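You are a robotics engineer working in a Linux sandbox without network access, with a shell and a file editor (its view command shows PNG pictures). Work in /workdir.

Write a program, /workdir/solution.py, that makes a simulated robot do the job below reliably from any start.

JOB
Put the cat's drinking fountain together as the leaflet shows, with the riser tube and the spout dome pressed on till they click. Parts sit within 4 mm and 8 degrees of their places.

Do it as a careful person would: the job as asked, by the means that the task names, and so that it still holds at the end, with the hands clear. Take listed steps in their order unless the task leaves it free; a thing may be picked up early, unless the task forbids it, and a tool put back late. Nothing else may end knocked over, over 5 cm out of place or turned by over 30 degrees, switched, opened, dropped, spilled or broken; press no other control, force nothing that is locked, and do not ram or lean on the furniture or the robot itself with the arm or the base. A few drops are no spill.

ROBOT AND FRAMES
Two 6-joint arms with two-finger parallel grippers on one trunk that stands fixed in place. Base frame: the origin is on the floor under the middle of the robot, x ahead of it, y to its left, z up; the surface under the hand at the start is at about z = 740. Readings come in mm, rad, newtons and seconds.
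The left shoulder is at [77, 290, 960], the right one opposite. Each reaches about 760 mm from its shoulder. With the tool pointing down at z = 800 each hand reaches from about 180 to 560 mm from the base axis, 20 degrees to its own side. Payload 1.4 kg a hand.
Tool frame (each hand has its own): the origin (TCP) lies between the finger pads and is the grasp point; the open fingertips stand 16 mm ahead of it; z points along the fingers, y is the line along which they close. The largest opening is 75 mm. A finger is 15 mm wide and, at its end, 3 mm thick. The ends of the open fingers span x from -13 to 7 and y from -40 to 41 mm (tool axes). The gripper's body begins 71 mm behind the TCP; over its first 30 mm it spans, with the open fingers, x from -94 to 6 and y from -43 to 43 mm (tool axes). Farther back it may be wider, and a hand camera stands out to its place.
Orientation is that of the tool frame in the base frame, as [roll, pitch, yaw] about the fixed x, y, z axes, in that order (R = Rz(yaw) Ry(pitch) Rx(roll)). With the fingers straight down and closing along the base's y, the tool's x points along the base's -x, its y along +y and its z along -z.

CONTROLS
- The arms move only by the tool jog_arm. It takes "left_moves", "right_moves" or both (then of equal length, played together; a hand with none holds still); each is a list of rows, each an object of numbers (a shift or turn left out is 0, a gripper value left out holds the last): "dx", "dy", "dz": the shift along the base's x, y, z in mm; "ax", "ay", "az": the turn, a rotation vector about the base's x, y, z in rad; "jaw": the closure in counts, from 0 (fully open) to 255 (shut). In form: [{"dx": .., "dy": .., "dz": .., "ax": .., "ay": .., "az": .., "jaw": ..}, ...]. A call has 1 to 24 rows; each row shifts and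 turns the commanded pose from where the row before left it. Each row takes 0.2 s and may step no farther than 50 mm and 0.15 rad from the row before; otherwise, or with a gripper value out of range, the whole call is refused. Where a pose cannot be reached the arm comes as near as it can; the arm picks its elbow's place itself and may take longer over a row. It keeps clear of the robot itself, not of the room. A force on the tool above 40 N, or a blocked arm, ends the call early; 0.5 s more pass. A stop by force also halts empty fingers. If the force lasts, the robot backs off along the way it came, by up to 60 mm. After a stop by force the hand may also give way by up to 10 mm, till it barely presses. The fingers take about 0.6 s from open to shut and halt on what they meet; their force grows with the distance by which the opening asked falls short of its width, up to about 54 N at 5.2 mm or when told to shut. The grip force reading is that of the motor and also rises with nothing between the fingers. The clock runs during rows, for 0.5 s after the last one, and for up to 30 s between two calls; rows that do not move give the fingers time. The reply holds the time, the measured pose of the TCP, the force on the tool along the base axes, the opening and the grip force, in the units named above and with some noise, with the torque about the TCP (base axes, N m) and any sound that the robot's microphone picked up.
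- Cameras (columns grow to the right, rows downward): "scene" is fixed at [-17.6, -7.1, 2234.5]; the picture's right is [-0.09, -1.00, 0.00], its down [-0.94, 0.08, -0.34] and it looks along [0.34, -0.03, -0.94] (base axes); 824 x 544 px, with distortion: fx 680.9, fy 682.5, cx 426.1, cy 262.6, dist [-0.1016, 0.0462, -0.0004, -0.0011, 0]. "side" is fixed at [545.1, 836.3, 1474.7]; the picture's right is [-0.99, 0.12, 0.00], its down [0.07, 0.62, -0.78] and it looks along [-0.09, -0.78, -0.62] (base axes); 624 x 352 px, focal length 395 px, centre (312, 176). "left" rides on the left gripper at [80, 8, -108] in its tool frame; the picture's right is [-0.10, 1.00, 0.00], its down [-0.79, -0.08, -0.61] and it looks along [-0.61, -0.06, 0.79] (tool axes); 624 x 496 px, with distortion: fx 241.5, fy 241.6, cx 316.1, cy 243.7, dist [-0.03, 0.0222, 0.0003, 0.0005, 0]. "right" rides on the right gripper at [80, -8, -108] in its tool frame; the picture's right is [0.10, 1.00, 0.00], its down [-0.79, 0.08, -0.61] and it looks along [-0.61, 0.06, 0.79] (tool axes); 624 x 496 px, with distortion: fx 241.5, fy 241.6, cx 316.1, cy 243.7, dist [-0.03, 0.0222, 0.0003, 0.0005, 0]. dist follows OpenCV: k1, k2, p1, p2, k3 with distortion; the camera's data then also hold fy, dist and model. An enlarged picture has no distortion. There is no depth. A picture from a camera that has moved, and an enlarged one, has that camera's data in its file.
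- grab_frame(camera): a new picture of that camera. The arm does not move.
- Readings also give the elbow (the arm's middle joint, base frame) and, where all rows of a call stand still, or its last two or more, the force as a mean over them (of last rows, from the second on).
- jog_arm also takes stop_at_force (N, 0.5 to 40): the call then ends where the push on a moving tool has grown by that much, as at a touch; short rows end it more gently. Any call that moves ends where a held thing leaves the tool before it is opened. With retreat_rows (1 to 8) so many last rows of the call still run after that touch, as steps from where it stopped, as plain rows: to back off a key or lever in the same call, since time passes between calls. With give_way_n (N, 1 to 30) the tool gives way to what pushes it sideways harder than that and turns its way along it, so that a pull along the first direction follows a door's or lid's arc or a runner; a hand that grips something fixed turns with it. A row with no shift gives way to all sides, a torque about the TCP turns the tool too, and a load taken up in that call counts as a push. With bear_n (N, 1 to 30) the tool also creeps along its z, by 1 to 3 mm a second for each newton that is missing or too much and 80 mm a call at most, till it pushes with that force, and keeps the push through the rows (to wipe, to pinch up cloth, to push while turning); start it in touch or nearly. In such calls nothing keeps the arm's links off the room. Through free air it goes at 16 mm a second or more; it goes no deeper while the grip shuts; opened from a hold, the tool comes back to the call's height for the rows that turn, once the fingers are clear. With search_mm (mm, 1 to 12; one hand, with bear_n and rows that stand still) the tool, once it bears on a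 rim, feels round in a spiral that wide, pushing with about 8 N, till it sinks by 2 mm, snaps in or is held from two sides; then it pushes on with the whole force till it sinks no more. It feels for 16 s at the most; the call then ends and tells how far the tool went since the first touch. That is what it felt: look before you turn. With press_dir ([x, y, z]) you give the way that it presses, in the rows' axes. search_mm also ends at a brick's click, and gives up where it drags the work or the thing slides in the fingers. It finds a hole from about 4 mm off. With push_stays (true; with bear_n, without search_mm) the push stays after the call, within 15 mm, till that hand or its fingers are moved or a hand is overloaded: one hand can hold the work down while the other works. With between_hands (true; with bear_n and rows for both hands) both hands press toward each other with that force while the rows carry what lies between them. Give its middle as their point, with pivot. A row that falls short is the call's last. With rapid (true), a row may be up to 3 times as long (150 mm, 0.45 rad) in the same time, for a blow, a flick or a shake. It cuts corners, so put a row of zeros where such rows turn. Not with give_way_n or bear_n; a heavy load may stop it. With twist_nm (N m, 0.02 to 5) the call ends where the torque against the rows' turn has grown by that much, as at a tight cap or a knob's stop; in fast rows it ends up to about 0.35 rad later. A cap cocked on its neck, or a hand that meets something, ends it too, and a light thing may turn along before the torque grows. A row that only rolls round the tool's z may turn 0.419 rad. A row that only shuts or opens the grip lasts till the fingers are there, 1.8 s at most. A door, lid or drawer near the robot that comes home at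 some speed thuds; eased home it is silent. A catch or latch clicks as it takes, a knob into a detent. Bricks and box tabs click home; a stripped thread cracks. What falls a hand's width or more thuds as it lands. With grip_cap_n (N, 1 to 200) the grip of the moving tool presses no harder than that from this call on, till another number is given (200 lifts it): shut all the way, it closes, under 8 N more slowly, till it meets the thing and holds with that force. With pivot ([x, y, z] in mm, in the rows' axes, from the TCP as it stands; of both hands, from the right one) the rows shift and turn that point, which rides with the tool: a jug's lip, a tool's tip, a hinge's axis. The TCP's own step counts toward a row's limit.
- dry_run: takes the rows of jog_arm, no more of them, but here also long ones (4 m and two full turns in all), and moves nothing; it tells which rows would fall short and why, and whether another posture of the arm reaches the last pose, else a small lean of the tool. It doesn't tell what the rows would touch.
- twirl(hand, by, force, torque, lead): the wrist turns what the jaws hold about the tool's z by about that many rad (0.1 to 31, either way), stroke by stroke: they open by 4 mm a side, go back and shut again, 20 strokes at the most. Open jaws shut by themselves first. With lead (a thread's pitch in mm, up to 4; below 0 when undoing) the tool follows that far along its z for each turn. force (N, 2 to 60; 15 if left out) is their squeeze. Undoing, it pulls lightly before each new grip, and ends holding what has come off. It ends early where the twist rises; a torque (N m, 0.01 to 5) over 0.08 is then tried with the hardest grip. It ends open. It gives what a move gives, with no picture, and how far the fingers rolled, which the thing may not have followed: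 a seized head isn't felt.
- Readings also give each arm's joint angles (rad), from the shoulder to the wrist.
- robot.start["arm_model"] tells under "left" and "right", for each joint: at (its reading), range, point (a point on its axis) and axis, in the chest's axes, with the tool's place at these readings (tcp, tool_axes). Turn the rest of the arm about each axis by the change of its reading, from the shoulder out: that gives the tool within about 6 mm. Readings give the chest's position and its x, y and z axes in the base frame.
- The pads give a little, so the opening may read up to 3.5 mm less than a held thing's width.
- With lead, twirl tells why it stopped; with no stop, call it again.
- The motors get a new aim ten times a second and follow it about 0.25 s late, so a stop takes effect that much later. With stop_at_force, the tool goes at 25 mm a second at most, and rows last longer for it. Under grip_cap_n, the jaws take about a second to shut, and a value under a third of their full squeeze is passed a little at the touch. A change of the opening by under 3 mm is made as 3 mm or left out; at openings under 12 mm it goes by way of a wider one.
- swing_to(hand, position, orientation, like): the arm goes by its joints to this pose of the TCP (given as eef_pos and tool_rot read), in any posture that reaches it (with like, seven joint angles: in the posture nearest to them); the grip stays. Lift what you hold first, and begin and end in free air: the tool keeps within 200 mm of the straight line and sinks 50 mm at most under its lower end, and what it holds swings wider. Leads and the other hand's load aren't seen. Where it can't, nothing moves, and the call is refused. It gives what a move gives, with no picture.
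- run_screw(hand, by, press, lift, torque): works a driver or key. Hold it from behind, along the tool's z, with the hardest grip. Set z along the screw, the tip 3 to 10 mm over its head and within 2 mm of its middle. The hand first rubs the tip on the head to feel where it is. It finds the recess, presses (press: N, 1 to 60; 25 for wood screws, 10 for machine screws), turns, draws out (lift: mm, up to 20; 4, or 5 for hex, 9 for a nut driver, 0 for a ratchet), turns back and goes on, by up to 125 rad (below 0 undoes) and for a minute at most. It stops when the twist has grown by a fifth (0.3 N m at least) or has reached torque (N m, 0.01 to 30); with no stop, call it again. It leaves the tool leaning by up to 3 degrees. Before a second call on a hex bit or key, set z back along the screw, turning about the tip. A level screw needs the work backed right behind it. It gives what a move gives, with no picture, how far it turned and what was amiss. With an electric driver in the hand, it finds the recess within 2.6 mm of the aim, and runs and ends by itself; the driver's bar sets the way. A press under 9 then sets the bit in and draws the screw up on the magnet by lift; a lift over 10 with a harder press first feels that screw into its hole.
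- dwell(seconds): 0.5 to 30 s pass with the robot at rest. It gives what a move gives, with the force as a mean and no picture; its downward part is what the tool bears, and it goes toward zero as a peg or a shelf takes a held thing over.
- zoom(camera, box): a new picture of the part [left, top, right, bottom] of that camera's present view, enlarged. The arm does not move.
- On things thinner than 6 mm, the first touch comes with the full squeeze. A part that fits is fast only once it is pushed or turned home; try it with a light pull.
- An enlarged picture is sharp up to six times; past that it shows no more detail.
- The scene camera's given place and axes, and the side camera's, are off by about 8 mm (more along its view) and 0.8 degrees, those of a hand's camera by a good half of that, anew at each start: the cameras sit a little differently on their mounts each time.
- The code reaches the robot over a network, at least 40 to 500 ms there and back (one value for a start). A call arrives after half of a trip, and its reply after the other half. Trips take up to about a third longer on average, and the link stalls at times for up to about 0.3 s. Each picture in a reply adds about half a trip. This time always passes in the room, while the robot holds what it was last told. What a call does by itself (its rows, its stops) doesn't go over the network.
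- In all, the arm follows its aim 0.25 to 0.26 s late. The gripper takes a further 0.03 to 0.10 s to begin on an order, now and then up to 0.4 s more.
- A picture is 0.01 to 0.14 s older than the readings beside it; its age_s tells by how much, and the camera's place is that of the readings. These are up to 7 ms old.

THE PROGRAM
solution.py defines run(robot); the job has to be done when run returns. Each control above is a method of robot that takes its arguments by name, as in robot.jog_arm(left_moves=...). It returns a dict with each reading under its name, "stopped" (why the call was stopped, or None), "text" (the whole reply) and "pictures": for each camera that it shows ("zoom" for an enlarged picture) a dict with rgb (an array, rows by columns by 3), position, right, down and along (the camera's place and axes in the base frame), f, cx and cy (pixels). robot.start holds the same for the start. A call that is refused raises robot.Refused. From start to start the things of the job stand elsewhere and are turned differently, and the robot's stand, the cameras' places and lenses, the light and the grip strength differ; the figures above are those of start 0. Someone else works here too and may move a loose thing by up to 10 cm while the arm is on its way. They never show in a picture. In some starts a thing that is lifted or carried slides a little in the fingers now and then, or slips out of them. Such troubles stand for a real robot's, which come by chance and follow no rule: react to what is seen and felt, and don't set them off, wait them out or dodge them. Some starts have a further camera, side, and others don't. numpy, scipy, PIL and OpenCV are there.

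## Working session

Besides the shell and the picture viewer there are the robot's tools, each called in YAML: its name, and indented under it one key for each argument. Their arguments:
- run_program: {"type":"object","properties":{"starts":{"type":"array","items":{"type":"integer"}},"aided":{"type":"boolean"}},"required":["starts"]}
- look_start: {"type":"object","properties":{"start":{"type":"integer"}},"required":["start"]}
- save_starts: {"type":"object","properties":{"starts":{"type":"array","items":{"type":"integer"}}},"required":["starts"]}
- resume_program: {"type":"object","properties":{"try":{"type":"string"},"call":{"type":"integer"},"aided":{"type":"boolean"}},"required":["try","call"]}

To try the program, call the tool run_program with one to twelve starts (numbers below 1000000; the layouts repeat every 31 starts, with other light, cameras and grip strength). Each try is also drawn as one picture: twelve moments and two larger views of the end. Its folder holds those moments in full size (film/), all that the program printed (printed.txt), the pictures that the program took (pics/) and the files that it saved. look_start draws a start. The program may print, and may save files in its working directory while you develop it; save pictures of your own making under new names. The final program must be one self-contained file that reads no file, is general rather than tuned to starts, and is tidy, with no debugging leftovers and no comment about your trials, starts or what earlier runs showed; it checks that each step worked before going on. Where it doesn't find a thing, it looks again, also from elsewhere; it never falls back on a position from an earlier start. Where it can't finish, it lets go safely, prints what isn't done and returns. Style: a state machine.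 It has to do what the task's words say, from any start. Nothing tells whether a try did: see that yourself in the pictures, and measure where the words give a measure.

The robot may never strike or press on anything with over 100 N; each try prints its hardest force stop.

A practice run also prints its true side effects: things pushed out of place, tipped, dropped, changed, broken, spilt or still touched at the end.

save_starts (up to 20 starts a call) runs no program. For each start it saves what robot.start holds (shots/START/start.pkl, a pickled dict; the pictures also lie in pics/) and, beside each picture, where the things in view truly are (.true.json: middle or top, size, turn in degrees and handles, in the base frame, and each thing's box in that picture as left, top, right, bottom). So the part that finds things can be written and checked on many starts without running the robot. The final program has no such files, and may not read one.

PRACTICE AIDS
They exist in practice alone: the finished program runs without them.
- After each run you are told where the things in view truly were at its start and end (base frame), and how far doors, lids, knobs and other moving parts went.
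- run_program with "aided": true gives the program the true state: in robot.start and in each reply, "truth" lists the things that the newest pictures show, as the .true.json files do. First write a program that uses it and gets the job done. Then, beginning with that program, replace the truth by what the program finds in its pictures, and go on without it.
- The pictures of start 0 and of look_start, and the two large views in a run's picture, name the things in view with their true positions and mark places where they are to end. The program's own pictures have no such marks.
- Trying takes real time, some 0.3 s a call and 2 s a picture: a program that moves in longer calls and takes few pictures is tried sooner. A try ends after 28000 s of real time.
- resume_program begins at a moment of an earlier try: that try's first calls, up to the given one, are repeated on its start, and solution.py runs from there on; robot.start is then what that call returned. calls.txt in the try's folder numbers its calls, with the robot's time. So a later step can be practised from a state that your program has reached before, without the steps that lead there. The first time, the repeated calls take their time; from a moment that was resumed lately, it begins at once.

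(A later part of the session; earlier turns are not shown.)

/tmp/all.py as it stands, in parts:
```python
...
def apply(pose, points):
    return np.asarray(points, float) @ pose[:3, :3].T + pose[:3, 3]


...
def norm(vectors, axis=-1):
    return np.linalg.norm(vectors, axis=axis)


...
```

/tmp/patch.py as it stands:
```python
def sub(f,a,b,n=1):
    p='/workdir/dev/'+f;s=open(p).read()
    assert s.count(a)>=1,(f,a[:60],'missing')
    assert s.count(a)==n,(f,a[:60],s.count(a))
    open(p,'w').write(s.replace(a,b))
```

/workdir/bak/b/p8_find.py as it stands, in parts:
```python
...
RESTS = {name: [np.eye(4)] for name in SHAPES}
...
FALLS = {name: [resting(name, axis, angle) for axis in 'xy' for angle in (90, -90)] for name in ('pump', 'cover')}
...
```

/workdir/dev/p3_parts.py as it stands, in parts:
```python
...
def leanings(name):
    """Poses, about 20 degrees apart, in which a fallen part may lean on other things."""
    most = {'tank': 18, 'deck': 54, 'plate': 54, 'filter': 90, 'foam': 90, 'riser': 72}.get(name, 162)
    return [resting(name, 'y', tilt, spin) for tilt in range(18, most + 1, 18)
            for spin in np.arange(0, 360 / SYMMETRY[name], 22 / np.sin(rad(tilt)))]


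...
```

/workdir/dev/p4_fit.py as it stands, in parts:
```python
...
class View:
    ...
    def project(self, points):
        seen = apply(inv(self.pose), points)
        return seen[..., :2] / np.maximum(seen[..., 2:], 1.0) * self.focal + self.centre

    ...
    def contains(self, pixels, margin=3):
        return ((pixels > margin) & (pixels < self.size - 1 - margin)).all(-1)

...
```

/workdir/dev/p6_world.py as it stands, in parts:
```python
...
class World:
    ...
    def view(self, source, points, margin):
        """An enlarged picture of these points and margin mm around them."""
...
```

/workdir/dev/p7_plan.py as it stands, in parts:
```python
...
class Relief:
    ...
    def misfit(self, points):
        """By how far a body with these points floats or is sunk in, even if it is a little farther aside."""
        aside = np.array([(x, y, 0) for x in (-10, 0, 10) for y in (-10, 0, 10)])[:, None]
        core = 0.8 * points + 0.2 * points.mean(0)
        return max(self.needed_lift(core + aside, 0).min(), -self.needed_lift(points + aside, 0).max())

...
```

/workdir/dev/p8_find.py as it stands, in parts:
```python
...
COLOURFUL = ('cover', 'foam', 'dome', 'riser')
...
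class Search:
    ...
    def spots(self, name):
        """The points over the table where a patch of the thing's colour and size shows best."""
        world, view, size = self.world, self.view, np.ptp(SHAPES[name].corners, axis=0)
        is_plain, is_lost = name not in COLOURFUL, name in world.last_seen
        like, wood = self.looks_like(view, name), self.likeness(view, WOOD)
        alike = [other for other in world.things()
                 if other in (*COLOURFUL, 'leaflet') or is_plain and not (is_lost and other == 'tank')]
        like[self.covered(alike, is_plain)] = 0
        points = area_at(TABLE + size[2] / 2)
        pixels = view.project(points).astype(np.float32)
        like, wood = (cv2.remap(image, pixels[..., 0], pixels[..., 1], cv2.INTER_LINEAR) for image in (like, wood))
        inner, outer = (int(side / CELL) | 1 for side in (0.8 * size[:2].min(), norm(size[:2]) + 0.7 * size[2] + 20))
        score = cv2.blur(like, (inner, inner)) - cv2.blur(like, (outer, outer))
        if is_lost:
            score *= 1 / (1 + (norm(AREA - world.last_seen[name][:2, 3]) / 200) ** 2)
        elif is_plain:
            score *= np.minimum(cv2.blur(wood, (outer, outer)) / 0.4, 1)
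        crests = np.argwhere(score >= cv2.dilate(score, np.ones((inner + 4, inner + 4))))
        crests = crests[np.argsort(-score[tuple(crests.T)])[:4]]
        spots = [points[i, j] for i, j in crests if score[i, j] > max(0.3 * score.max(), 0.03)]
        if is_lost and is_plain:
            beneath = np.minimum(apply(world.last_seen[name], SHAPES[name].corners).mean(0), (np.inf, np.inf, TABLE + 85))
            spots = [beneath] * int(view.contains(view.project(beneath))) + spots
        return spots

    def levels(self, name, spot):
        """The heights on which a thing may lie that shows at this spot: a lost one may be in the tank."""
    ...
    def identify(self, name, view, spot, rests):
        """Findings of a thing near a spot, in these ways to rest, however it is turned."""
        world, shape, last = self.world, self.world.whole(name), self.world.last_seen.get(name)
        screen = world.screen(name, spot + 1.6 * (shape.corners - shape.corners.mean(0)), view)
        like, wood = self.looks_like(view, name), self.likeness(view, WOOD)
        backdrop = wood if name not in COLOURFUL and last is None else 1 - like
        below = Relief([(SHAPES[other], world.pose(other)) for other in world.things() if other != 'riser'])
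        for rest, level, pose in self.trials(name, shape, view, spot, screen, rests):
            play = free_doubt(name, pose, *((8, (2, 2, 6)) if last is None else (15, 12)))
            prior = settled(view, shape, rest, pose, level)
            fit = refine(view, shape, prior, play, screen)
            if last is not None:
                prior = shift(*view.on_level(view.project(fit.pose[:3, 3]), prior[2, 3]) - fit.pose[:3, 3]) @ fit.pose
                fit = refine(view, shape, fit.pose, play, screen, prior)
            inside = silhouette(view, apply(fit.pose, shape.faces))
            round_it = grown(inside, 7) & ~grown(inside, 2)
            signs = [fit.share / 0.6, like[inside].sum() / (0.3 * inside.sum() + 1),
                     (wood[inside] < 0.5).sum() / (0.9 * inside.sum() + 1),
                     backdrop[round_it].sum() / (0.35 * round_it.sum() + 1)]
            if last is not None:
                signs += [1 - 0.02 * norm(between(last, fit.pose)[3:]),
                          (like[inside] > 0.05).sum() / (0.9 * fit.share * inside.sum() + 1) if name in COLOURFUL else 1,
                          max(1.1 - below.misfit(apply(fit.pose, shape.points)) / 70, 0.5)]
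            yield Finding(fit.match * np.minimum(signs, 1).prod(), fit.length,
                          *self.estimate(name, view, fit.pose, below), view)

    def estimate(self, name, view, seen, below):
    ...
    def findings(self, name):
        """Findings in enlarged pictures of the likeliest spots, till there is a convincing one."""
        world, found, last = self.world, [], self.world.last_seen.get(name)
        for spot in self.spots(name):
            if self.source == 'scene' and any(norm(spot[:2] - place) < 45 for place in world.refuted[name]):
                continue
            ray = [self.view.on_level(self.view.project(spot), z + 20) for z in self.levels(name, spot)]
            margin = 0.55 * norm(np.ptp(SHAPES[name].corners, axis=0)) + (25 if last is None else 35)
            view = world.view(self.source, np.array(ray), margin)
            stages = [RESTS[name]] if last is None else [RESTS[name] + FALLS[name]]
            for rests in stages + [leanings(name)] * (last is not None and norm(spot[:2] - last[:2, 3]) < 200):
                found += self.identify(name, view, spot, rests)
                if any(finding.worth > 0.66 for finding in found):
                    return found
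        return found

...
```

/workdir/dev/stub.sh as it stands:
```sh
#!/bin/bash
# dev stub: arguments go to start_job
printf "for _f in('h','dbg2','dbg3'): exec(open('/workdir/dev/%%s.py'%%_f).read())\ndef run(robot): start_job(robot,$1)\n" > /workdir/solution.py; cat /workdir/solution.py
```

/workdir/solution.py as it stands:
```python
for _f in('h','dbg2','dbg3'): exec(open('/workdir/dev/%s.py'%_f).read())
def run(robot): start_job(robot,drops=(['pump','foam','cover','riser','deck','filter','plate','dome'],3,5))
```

```bash
cd /workdir; cat > /tmp/e6.py <<'E'
exec(open('/tmp/patch.py').read())
sub('p8_find.py','''            stages = [RESTS[name]] if last is None else [RESTS[name] + FALLS[name]]
            for rests in stages + [leanings(name)] * (last is not None and norm(spot[:2] - last[:2, 3]) < 200):
''','''            stages = [RESTS[name]] if last is None else [RESTS[name] + FALLS[name]]
            if last is not None and norm(spot[:2] - last[:2, 3]) < 200:
                stages.append(leanings(name))
            for rests in stages:
''')
sub('p8_find.py','''            beneath = np.minimum(apply(world.last_seen[name], SHAPES[name].corners).mean(0), (np.inf, np.inf, TABLE + 85))
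            spots = [beneath] * int(view.contains(view.project(beneath))) + spots
''','''            beneath = apply(world.last_seen[name], SHAPES[name].corners).mean(0)
            beneath[2] = TABLE + (70 if len(self.levels(name, beneath)) > 1 else size[2] / 2)
            if view.contains(view.project(beneath)):
                spots.insert(1, beneath)
''')
sub('p8_find.py','''                          (like[inside] > 0.05).sum() / (0.9 * fit.share * inside.sum() + 1) if name in COLOURFUL else 1,
                          max(1.1 - below.misfit(apply(fit.pose, shape.points)) / 70, 0.5)]
''','''                          max(1.1 - below.misfit(apply(fit.pose, shape.points)) / 70, 0.5)]
            if last is not None and name in COLOURFUL:
                signs.append((like[inside] > 0.05).sum() / (0.9 * fit.share * inside.sum() + 1))
''')
E
python /tmp/e6.py; ls runs/029_start5/ck | grep -E 'recover|survey' | head -8; dev/stub.sh "ck='$(ls /workdir/runs/029_start5/ck/03*recover* | head -1)'"
```

```text
0008_survey.pkl
0194_recover.pkl
0198_survey.pkl
0331_recover.pkl
0335_survey.pkl
0345_survey.pkl
0355_survey.pkl
0365_survey.pkl
for _f in('h','dbg2','dbg3'): exec(open('/workdir/dev/%s.py'%_f).read())
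def run(robot): start_job(robot,ck='/workdir/runs/029_start5/ck/0331_recover.pkl')
```

```bash
cd /workdir; cat solution.py; cat dev/stub.sh; cat dev/build.sh; wc -l dev/p*.py
```

```text
for _f in('h','dbg2','dbg3'): exec(open('/workdir/dev/%s.py'%_f).read())
def run(robot): start_job(robot,ck='/workdir/runs/029_start5/ck/0331_recover.pkl')
#!/bin/bash
# dev stub: arguments go to start_job
printf "for _f in('h','dbg2','dbg3'): exec(open('/workdir/dev/%%s.py'%%_f).read())\ndef run(robot): start_job(robot,$1)\n" > /workdir/solution.py; cat /workdir/solution.py
#!/bin/bash
# concatenates the parts into solution.py
cd /workdir
python - <<'P'
import glob
head='''"""Puts the cat's drinking fountain together: pump, foam, cover, riser, deck, filter, plate, dome.

The parts are found by colour and outline, and followed with the hands' cameras in a Kalman filter
that also learns the arms' errors. A planner picks hands, grips and stops on the table, and the
state machine Job carries each part to the tank, fits it, checks it, and recovers from setbacks.
"""
'''
body='\n\n\n'.join(open(f).read().strip('\n') for f in sorted(glob.glob('dev/p[0-9]_*.py')))
open('solution.py','w').write(head+body+'\n\n\ndef run(robot):\n    Job(robot).run()\n')
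P
python -m pyflakes solution.py 2>/dev/null; python -c "import ast;ast.parse(open('solution.py').read())"; wc -l solution.py; awk 'length>120' solution.py | wc -l
    77 dev/p1_geom.py
   148 dev/p2_shape.py
   124 dev/p3_parts.py
   227 dev/p4_fit.py
   217 dev/p5_arm.py
   239 dev/p6_world.py
   479 dev/p7_plan.py
   256 dev/p8_find.py
   485 dev/p9_job.py
    13 dev/plot.py
  2265 total
```

resume_program:
  try: "029_start5"
  call: 331
  aided: true

```text
start 5: the program ran to its end; ended at 1892 s after 299 calls; force stops 0; side effects: none; picture: runs/031_start5/film.png
truly, at the start (base frame, mm): fountain tank middle [592.0, 33.0, 782.0], turned 85.0 degrees; fountain pump middle [417.0, 499.0, 763.0], turned -24.0 degrees; foam block middle [580.0, 183.0, 755.0], turned -119.0 degrees; pump cover middle [420.0, 88.0, 760.0], turned -9.0 degrees; filter deck middle [520.0, 329.0, 752.0], turned -172.0 degrees; carbon filter middle [378.0, 393.0, 749.0], turned -73.0 degrees; drinking plate middle [722.0, -290.0, 754.0], turned -33.0 degrees; riser tube middle [456.0, -229.0, 790.0], turned -97.0 degrees; spout dome middle [425.0, -127.0, 757.0], turned 71.0 degrees; drying stand middle [451.0, -268.0, 753.0], turned -97.0 degrees
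truly, at the end (base frame, mm): fountain tank middle [443.0, 87.0, 782.0], turned 77.0 degrees; fountain pump middle [416.0, 93.0, 767.0], turned 76.0 degrees; foam block middle [448.0, 86.0, 759.0], turned 77.0 degrees; pump cover middle [428.0, 90.0, 764.0], turned 77.0 degrees; filter deck middle [443.0, 87.0, 806.0], turned 77.0 degrees; carbon filter middle [470.0, 80.0, 806.0], turned 77.0 degrees; drinking plate middle [442.0, 88.0, 833.0], turned 77.0 degrees; riser tube middle [408.0, 95.0, 821.0], turned 57.0 degrees; spout dome middle [408.0, 96.0, 866.0], turned 117.0 degrees; drying stand middle [450.0, -268.0, 753.0], turned -96.0 degrees
deck: not where expected: deck
deck: no route
deck: not where expected: deck
deck: the fingers met something
deck: not where expected: deck
The fountain is put together.
end 630 calls ['pump', 'foam', 'cover', 'riser', 'deck', 'filter', 'plate', 'dome']
```

View /workdir/runs/031_start5/film.png

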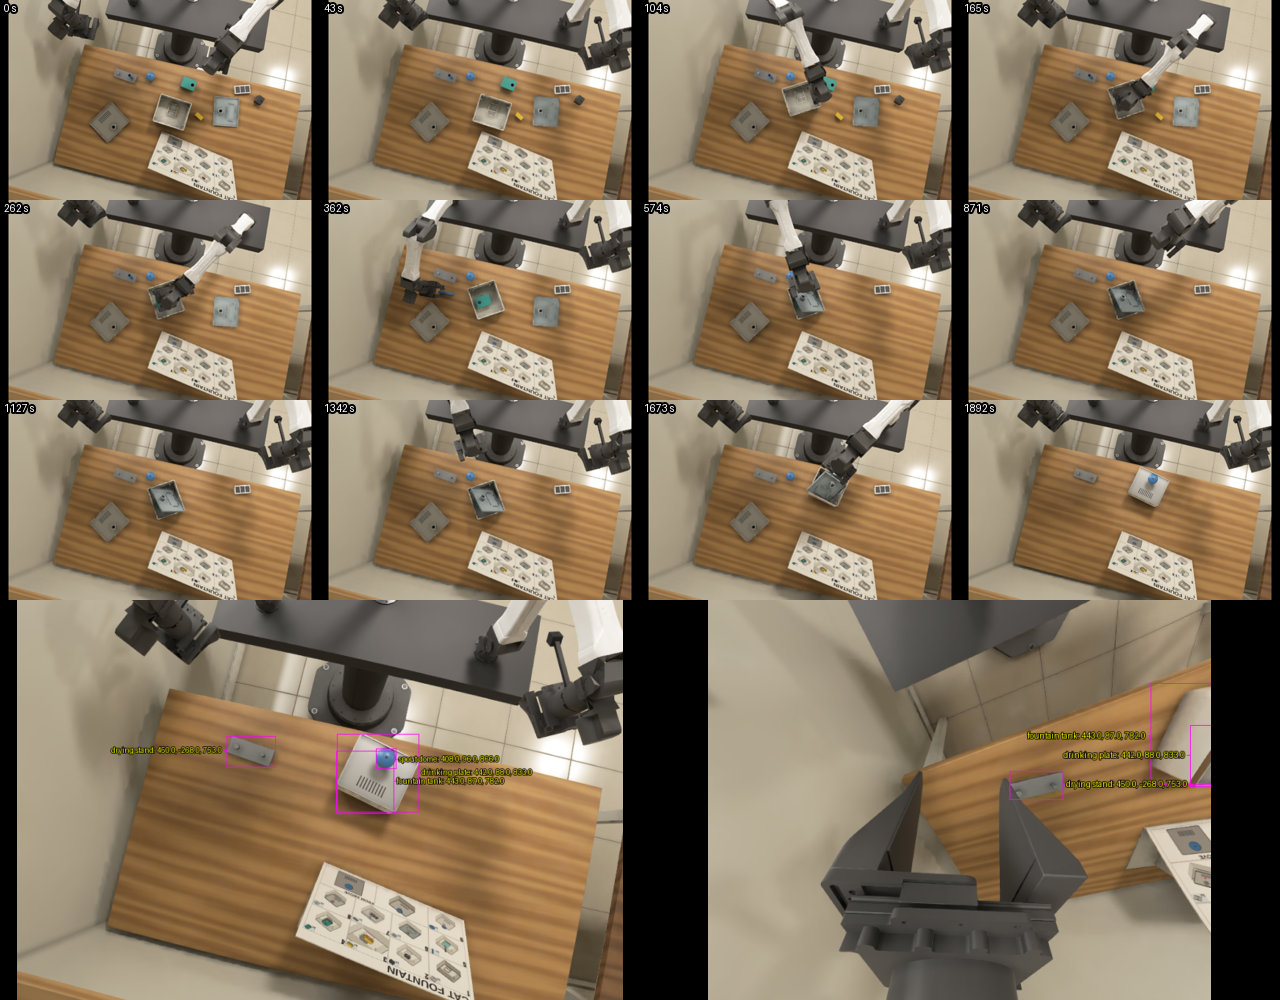

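```bash
cd /workdir; cat dev/p9_job.py
```

```text
# ---------------------------------------------------------------- the job

WEIGHTS = {'tank': 2.4, 'deck': 0.7, 'plate': 0.7, 'pump': 0.6}
# Where the left hand waits (x, y, z, yaw), and where it goes if its arm hides something from there.
PARKS = ((235, 385, 1020, 0.5), (235, 135, 1020, -0.6))
# Points, with the distances from which the hands look at them, that together show the whole table.
RASTER = [((800, y, 900), 500) for y in (150, -100)]
RASTER += [((x, y, TABLE), 330) for x in (350, 600) for y in (-130, 130, 400, -400)]
MOST_TRIES = 14
MOST_SETBACKS = 30


class Setback(Exception):
    """Something went otherwise than planned."""


class Job:
    """The state machine. Each state is a method that returns the name of the next state."""

    def __init__(self, robot):
        self.robot, self.world = robot, World(robot)
        self.arms, self.fitted, self.tries = self.world.arms, self.world.fitted, collections.Counter()
        self.sought, self.fresh, self.tank_is_set = [*COLOURS, 'leaflet'], [], False
        self.arm, self.name = self.arms['left'], 'tank'
        self.goal = self.leg = self.place = self.aimed = self.opening = None

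    def run(self, state='prepare'):
        while state:
            try:
                state = getattr(self, state)()
            except (Setback, self.robot.Refused) as setback:
                print(f'{self.name}: {setback}')
                state = 'recover' if self.may_try('setbacks', MOST_SETBACKS) else 'finish'

    def may_try(self, what, most):
        self.tries[what] += 1
        return self.tries[what] <= most

    # ------------------------------------------------------------ moves

    def guard(self, stopped):
        if stopped:
            raise Setback(stopped)

    def travel(self, arm, target, **options):
        """Takes a hand, with what it holds, round all things to a pose."""
        if not arm.aim_is_sure:
            arm.renew_aim()
        held = self.world.contents(arm.side)
        points = [hand_points(max(arm.opening, options.get('jaw', 0)))]
        points += [apply(self.world.local[name], bulk(SHAPES[name])) for name in held]
        path = Room(self.world, held).way(arm, target, np.concatenate(points))
        if path is None:
            raise Setback('no clear way')
        for name in held:
            self.world.loosen(name, spread(1, 1.2))
        self.guard(arm.follow(path, **options))

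    def park(self, arms, place=PARKS[0]):
        for arm in arms:
            read = shift(place[0], arm.sign * place[1], place[2]) @ pointing(arm.sign * place[3])
            pose = arm.true_pose(inverse(arm.root, read))
            if norm(arm.miss(pose)[:3]) > 40:
                self.travel(arm, pose)

    def work_with(self, arm):
        """Makes this the working arm, and gets the other one out of its way."""
        self.park(other for other in self.arms.values() if other is not arm)
        self.arm = arm

    def look_out(self, point, distance):
        """Brings a hand's camera to where it sees a point. Says whether it could."""
        arm, pose = lookout(self.world, np.array(point), distance)
        if arm:
            self.work_with(arm)
            self.travel(arm, pose, jaw=WIDEST)
            self.world.lookouts.append(apply(pose, arm.mount[:3, 3]))
        return arm is not None

    def rise(self, height):
        """Lifts the working hand straight up, as far as it reaches."""
        arm = self.arm
        targets = [shift(0, 0, height * k) @ arm.pose for k in (1, 0.8, 0.6, 0.4, 0.2)]
        self.guard(arm.move(next((pose for pose in targets if joint_room(arm.joints(pose)) > 0), targets[-1])))

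    def touch_down(self, tool):
        """Goes to a pose, lowers the held part from there till it stands, and lets it go."""
        for depth in range(0, 300, 9):
            target = shift(0, 0, -depth) @ tool
            self.guard(self.arm.move(target, 6, free=False))
            if depth and self.arm.miss(target)[2] < -4.5:
                break
        self.let_go()

    def let_go(self):
        self.arm.load = (0.0, np.zeros(3))
        self.arm.relax()
        self.arm.send([], jaw=min(max(self.arm.width, self.arm.opening) + OPEN_TO_LEAVE, WIDEST), rest=2)
        self.world.shapes[self.name] = SHAPES[self.name]

    def has_room(self, tool, opening):
        """Whether the working hand reaches that pose and touches nothing there but the part."""
        clearance = Room(self.world, [self.name]).clearance(apply(tool, hand_points(opening)))
        return clearance >= 0 and joint_room(self.arm.joints(tool)) > 0.02

    # ------------------------------------------------------------ the part at hand

    @property
    def is_held(self):
        return self.name in self.world.things() and self.world.parent[self.name] in SIDES

    def tool_for(self, pose, above=0.0):
        return shift(0, 0, above) @ pose @ inv(self.world.local[self.name])

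    def seat(self):
        """Where the part belongs in the tank."""
        return self.world.pose('tank') @ self.place

    def guided_seat(self):
        """The seat, shifted to where the nozzle or the riser that guides the part truly stands."""
        world, seat = self.world, self.seat()
        if self.name == 'riser':
            axis = (apply(world.pose('pump'), (0, 8, 40)) + apply(world.pose('cover'), (0, 21.25, 40))) / 2
        elif self.name in (*RIMS, 'dome'):
            axis = apply(world.pose('riser'), (0, 0, 85))
        else:
            return seat
        return shift(*(axis - apply(seat, guide(self.name)))[:2]) @ seat

    def height(self):
        """How high the part's highest lower corner stands above its place."""
        corners = apply(self.world.pose(self.name), underside(SHAPES[self.name].corners, 999))
        return apply(inv(self.seat()), corners)[:, 2].max()

    def is_seated(self):
        pose = inv(self.seat()) @ self.world.pose(self.name)
        spin = wrap(yaw_of(pose), 2 * np.pi / SYMMETRY[self.name])
        return norm(pose[:2, 3]) < 3 and self.height() < 3.5 and max(abs(spin), lean_of(pose)) < rad(5)

    def rest_in_seat(self):
        seat = self.seat() @ turn('z', yaw_of(inv(self.seat()) @ self.world.pose(self.name)))
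        self.world.settle(self.name, seat, spread((1, 1, 0.4), (0.5, 0.5, 2)))

    def has_passed(self, seat, height, wriggle=0.0):
        """Whether the part is past an edge at that height over its seat, if need be after a wriggle so wide."""
        self.look_at_work()
        passed = self.height() < height - min(3.5, 0.45 * height)
        if passed or not wriggle:
            return passed
        self.guard(self.arm.wriggle(self.tool_for(seat(), height - 9), wriggle, rad(2.5)))
        return self.has_passed(seat, height)

    def pass_level(self, seat, height, wriggle=0.0):
        """Lowers the part, level, past an edge at that height over its seat. Says whether it passed."""
        for _ in range(2):
            self.guard(self.arm.move(self.tool_for(seat(), height + 7), 7, free=False))
            self.look_at_work()
        self.guard(self.arm.trace([self.tool_for(seat(), height + above) for above in (2, -12)], 4))
        return self.has_passed(seat, height, wriggle)

    def slanted_tool(self, *slant):
        spin = inv(PLACES[self.name]) @ self.place
        return self.tool_for(self.guided_seat() @ inv(spin) @ slanted(self.name, *slant) @ spin)

    def slants(self):
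        """The corners, each with a share of the slant, that leave the hand most room."""
        room, points = Room(self.world, enclosed(self.name)), hand_points(self.arm.opening)
        found = []
        for corner, share in itertools.product(ENTRIES[self.name].corners, (1, 0.6, 0.3)):
            tools = np.array([self.slanted_tool(corner, share, aside, -4) for aside in (1, -0.3)])
            cramped = (max(4 - room.clearance(carried(tools, points)).min(), 0) / 3) ** 2
            strained = np.maximum(1 - joint_room(self.arm.joints(tools)).min() / 0.06, 0) * 3
            found.append((cramped + strained + 1.5 * (1 - share), corner, share))
        found.sort(key=lambda item: item[0])
        return [(corner, share) for cost, corner, share in found[:3] if cost < found[0][0] + 0.55]

    # ------------------------------------------------------------ looks

    def is_gone(self, name, fit, framed):
        """Whether a fit shows that a thing is no longer where it was."""
        if name == self.name:
            return name not in self.fitted and fit.share > 0.35 and fit.match < (0.22 if self.is_held else 0.3)
        if name == 'tank' and name in framed:
            return fit.share > 0.12 and fit.match < (0.46 if fit.share > 0.25 else 0.37)
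        return name not in self.fitted and fit.share > 0.6 and fit.match < 0.2 and self.may_try(('alarm', name), 2)

    def look(self, margin=5.0, others=(), framed=()):
        """Looks at the part, and at others as far as they show, with the working hand's camera.
        Says whether the part was seen well."""
        world = self.world
        if self.is_held:
            world.loosen(self.name, spread(0.2, 0.3))
        fits = world.look(self.arm.side, [*others, self.name], [self.name, *framed], margin)
        gone = [name for name, fit in fits.items() if self.is_gone(name, fit, framed)]
        for name in gone:
            if world.parent[name] not in SIDES:
                world.forget(name)
        if gone:
            raise Setback('not where expected: ' + ', '.join(gone))
        return fits[self.name].is_good

    def look_at_work(self, margin=3):
        self.world.loosen('tank', spread((1, 1, 0), (0, 0, 0.6)))
        return self.look(margin, ['tank', *(name for name in self.fitted if name != self.name)], ['tank'])

    def look_around(self):
        return self.look(90, [name for name in self.world.things() if name not in ('leaflet', self.name)])

    def missing(self):
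        return [name for name in self.sought if name not in self.world.local]

    def vantages(self):
        """Brings the arms into one posture after another, and names the camera to search with."""
        lost = [self.world.last_seen[name] for name in self.missing() if name in self.world.last_seen]
        for pose in lost:
            if self.is_held or self.look_out((*pose[:2, 3], TABLE + 20), 300):
                yield self.arm.side
        for place in PARKS:
            self.park(self.arms.values(), place)
            yield 'scene'
        for point, distance in RASTER:
            if not self.is_held and self.look_out(point, distance):
                yield self.arm.side

    # ------------------------------------------------------------ states: finding and planning

    def prepare(self):
        """Finds how each hand's camera sits."""
        for side, arm in self.arms.items():
            for opening in (WIDEST, 30):
                arm.send([], jaw=opening, rest=3)
                self.world.calibrate(side)
        return 'survey'

    def survey(self):
        """Seeks the things whose places are unknown, from one vantage after another."""
        for source in self.vantages() if self.missing() else ():
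            search = Search(self.world, source)
            self.fresh += [name for name in self.missing() if search.find(name)]
            if not self.missing():
                break
        self.sought = [name for name in self.sought if name in self.world.local or name not in FIXTURES]
        return 'inspect'

    def inspect(self):
        """Has a hand's camera make sure of the newly found things, the largest first."""
        world = self.world
        self.fresh = largest_first(set(self.fresh) & set(world.things()) - {'leaflet', *self.fitted})
        if self.is_held or not self.fresh:
            world.mark_table()
            return 'choose'
        first = self.fresh.pop(0)
        middle = world.corners([first]).mean(0)
        if self.look_out(middle, 290):
            for name in [first] + [name for name in self.fresh if norm(world.pose(name)[:3, 3] - middle) < 200]:
                fit = world.look(self.arm.side, [name], [name], 10)[name]
                if name != first and fit.share > 0.7 and fit.is_good:
                    self.fresh.remove(name)
                if name == first and fit.share > 0.5 and fit.match < 0.3 and self.may_try(('refuted', name), 3):
                    (world.forget if self.tries[name] else world.refute)(name)
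                    return 'survey'
        return 'inspect'

    def choose(self):
        """Picks the next part, or first the tank if the parts go in better with it standing elsewhere."""
        left, known = [name for name in PLACES if name not in self.fitted], self.world.things()
        if not left:
            return 'finish'
        if 'tank' not in known or left[0] not in known:
            return 'finish' if not self.may_try('search', 6) else 'put_away' if self.is_held else 'survey'
        if not self.is_held:
            self.goal = None if self.tank_is_set else best_tank_pose(self.world, [n for n in left if n in known])
            self.tank_is_set = self.goal is None
            self.name = left[0] if self.tank_is_set else 'tank'
        return 'plan'

    def plan(self):
        """Finds the next leg of the part's route."""
        world, name = self.world, self.name
        goal = self.goal if name == 'tank' else world.pose('tank') @ PLACES[name]
        routes = (Planner(world, name, thorough=thorough).route(goal) for thorough in (False, True))
        leg = next(filter(None, routes), None) if self.may_try(name, MOST_TRIES) else None
        if leg is None:
            print(f'{name}: no route')
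            self.tank_is_set = name == 'tank' or 'plate' in self.fitted
            if name in world.last_seen and not self.is_held:
                world.forget(name)
            return 'finish' if not self.may_try('routes', 4) else 'put_away' if self.is_held else 'choose'
        self.leg = leg
        self.place = inv(world.pose('tank')) @ (leg.target if leg.final else goal)
        self.work_with(self.arms[leg.side])
        return 'carry' if self.is_held else 'approach'

    # ------------------------------------------------------------ states: moving a part

    def approach(self):
        """Brings the open hand over the part, and sees whether all stands as planned."""
        world, arm, name, leg = self.world, self.arm, self.name, self.leg
        opening = min(leg.width + OPEN_TO_TAKE, WIDEST)
        self.aimed = world.pose(name) @ leg.take
        above = world.corners([name])[:, 2].max() + TIP - self.aimed[2, 3]
        self.travel(arm, shift(0, 0, above + 35) @ self.aimed, jaw=opening)
        if self.look_around() and name not in ('tank', *ROUND_PARTS) and self.is_seated():
            return 'accept'
        tool = world.pose(name) @ leg.take
        if norm(between(self.aimed, tool) / (1, 1, 1, 0.01, 0.01, 0.01)) > 35 or not self.has_room(tool, opening):
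            return 'plan'
        self.guard(arm.move(shift(0, 0, above + 8) @ tool, 8))
        return 'take'

    def take(self):
        world, arm, name, leg = self.world, self.arm, self.name, self.leg
        if not self.look() and np.trace(world.relative(name, arm.side)[1][:3, :3]) > 4.5 ** 2:
            raise Setback('hidden from the hand')
        self.guard(arm.reach(world.pose(name) @ leg.take, 8))
        if arm.miss(world.pose(name) @ leg.take)[2] < -4:
            raise Setback('the fingers met something')
        self.look()
        arm.width = leg.width
        self.guard(arm.relax(jaw=0, rest=5))
        if name in SQUASH and abs(arm.opening / leg.width - SQUASH[name]) < 0.22:
            squeeze = (arm.opening + 0.7) / leg.width - 1
            world.shapes[name] = SHAPES[name].squashed(1 + np.abs(leg.grip[:3, 1]) * squeeze)
        elif name in SQUASH or abs(arm.opening - leg.width + 1) > 4.5 or arm.opening < 1:
            raise Setback('the grip is wrong')
        local = inv(arm.pose) @ world.pose(name) @ leg.take @ inv(leg.grip)
        world.put(name, arm.side, shift(0, inv(leg.grip)[1, 3] - local[1, 3]) @ local, spread((1.5, 1, 1), 1.5))
        arm.load = WEIGHTS.get(name, 0.0), apply(world.local[name], SHAPES[name].corners.mean(0))
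        self.opening, self.aimed, arm.snapped = arm.opening, None, False
        self.rise(35)
        self.look()
        return 'carry'

    def carry(self):
        if self.name == 'tank' or not self.leg.final:
            self.travel(self.arm, self.tool_for(self.leg.target, 25))
            return 'set_down'
        self.aimed = self.tool_for(self.seat())
        self.travel(self.arm, self.tool_for(self.guided_seat(), hover(self.name)))
        self.look_at_work(20)
        if not self.has_room(self.tool_for(self.seat(), 4), self.arm.opening):
            raise Setback('no room for the hand')
        return 'line_up' if self.name in PAST_PUMP else 'fit'

    def set_down(self):
        world, name = self.world, self.name
        self.look_around()
        self.touch_down(self.tool_for(self.leg.target))
        world.hand_over(name, None, spread((1.5, 1.5, 2), 2))
        world.settle(name, self.leg.target, spread((999, 999, 0.3), (0.2, 0.2, 999)))
        self.tank_is_set |= self.leg.final
        self.rise(50)
        self.look_around()
        return 'choose' if self.leg.final else 'plan'

    # ------------------------------------------------------------ states: fitting a part

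    def line_up(self):
        """Takes foam or cover down past the pump's top."""
        def seat():
            return shift(*self.world.pose('tank')[:3, 1] * PAST_PUMP[self.name]) @ self.seat()

        if any(self.pass_level(seat, PUMP_TOP) for _ in range(3)):
            return 'fit'
        raise Setback('does not pass the pump')

    def fit(self):
        """Brings the part into its opening."""
        arm, entry = self.arm, ENTRIES[self.name]
        arm.snapped = False
        for corner, share in itertools.islice(itertools.cycle(self.slants()), 6):
            self.guard(arm.move(self.slanted_tool(corner, share, 1, 7), 8))
            self.look_at_work()
            self.guard(arm.reach(self.slanted_tool(corner, share, 1, 4), 5, self.world.local[self.name][:3, 3]))
            stops = [(share, 1, -4.5), (share, -1.2, -5.5), (0.3 * share, -1.3, -9), (0, 0, -13)]
            self.guard(arm.trace([self.slanted_tool(corner, *stop) for stop in stops], 3.5))
            if self.has_passed(self.guided_seat, entry.height, 4.5):
                return 'press' if self.name in ROUND_PARTS else 'thread' if self.name in RIMS else 'settle'
            self.guard(arm.move(self.tool_for(self.guided_seat(), entry.height + 10), 8, free=False))
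            self.world.loosen(self.name, spread(0.7, 2))
        raise Setback('does not go in')

    def thread(self):
        """Slides a tray down the riser and past the tank's rim."""
        if any(self.pass_level(self.seat, RIMS[self.name], wriggle) for wriggle in (2.5, 3.5, 2.5, 4.5)):
            return 'settle'
        raise Setback('does not pass the rim')

    def settle(self):
        self.guard(self.arm.move(self.tool_for(self.seat(), -6), 5, free=False))
        return 'release'

    def press(self):
        """Presses riser or dome on till it clicks. A part that has caught on a rim is stirred off it."""
        arm = self.arm
        for _ in range(2):
            if self.height() > 4.5:
                self.guard(arm.wriggle(self.tool_for(self.guided_seat(), -5), 4, 0))
            if not arm.snapped:
                self.guard(arm.press(self.world.local[self.name][:3, 3]))
            if arm.snapped:
                return 'release'
            self.look_at_work()
        raise Setback('no click')

    def release(self):
        world, name = self.world, self.name
        is_home = name in ROUND_PARTS or self.is_seated()
        self.let_go()
        world.hand_over(name, 'tank', free_doubt(name, world.local[name], 1.2, 1.5))
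        self.aimed = None
        if is_home:
            self.rest_in_seat()
        if is_home and name in (*ROUND_PARTS, *RIMS):
            self.fitted.append(name)
        self.rise(max(TABLE + 135 - self.arm.pose[2, 3], 40))
        return 'check'

    def check(self):
        """Sees whether the part sits in its place; if not, it is taken again."""
        self.look_at_work()
        if self.name in self.fitted or self.is_seated():
            return 'accept'
        print(f'{self.name}: not seen in its place')
        return 'plan'

    def accept(self):
        world, name = self.world, self.name
        if world.parent[name] != 'tank':
            world.hand_over(name, 'tank', spread(0.1, 0.1))
        self.rest_in_seat()
        world.lookouts.clear()
        world.votes.pop(name, None)
        world.votes.pop('tank', None)
        if name not in self.fitted:
            self.fitted.append(name)
        return 'choose'

    # ------------------------------------------------------------ states: setbacks and the end

    def recover(self):
        """Gets the hand into free air, and finds out whether it still holds the part."""
        world, arm, name = self.world, self.arm, self.name
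        if self.is_held and name in ROUND_PARTS and arm.snapped and 'tank' in world.local:
            return 'release'
        if self.aimed is not None:
            world.failures.append((arm.side, self.aimed))
            self.aimed = None
        if self.is_held:
            arm.send([], rest=4)
            if arm.opening < 0.5 * self.opening:
                world.forget(name)
        if not self.is_held:
            if arm.is_shut and arm.width:
                self.let_go()
            self.fresh.append(name)
            self.rise(max(TABLE + 160 - arm.pose[2, 3], 10))
            return 'survey'
        self.rise(max(TABLE + (35 if name == 'tank' else 135) - world.corners([name])[:, 2].min(), 5))
        world.loosen(name, spread(5, 8))
        return 'survey' if world.look(arm.side, [name], [name])[name].is_good else 'put_away'

    def put_away(self):
        """Sets the held part down on a free spot of the table, to seek it there anew."""
        spot = Planner(self.world, self.name, thorough=True).nearest_spot()
        if spot is not None:
            with contextlib.suppress(Setback):
                self.travel(self.arm, self.tool_for(spot, 45))
        self.touch_down(self.arm.pose)
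        self.world.forget(self.name)
        self.rise(120)
        return 'survey'

    def finish(self):
        """Leaves the hands empty and clear, and tells what is not done."""
        if self.is_held:
            with contextlib.suppress(Setback, self.robot.Refused):
                self.put_away()
        for arm in self.arms.values():
            with contextlib.suppress(Setback, self.robot.Refused):
                self.park([arm])
        left = [name for name in PLACES if name not in self.fitted]
        print('Not fitted: ' + ', '.join(left) if left else 'The fountain is put together.')
        return None
```

```bash
cd /workdir; mkdir -p bak/e && cp dev/p[0-9]_*.py bak/e/; dev/build.sh
```

```text
2265 solution.py
0
```

run_program:
  starts: [62]

```text
start 62: the program ran to its end; ended at 637 s after 421 calls; force stops 0; side effects: none; picture: runs/032_start62/film.png
truly, at the start (base frame, mm): fountain tank middle [571.0, 75.0, 782.0], turned -133.0 degrees; fountain pump middle [385.0, 52.0, 763.0], turned 60.0 degrees; foam block middle [359.0, -130.0, 755.0], turned -108.0 degrees; pump cover middle [673.0, 316.0, 760.0], turned 105.0 degrees; filter deck middle [467.0, 330.0, 752.0], turned 12.0 degrees; carbon filter middle [382.0, 149.0, 749.0], turned -83.0 degrees; drinking plate middle [693.0, -399.0, 754.0], turned -159.0 degrees; riser tube middle [384.0, -246.0, 790.0], turned -86.0 degrees; spout dome middle [461.0, -131.0, 757.0], turned 174.0 degrees; drying stand middle [386.0, -286.0, 753.0], turned -86.0 degrees
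truly, at the end (base frame, mm): fountain tank middle [531.0, 143.0, 782.0], turned 164.0 degrees; fountain pump middle [524.0, 115.0, 767.0], turned 164.0 degrees; foam block middle [534.0, 148.0, 759.0], turned 164.0 degrees; pump cover middle [528.0, 128.0, 764.0], turned 165.0 degrees; filter deck middle [532.0, 142.0, 806.0], turned 164.0 degrees; carbon filter middle [540.0, 169.0, 806.0], turned -16.0 degrees; drinking plate middle [532.0, 142.0, 833.0], turned 164.0 degrees; riser tube middle [522.0, 107.0, 821.0], turned -106.0 degrees; spout dome middle [522.0, 107.0, 866.0], turned 160.0 degrees; drying stand middle [386.0, -285.0, 753.0], turned -86.0 degrees
pump: not where expected: pump
plate: does not pass the rim
The fountain is put together.
```

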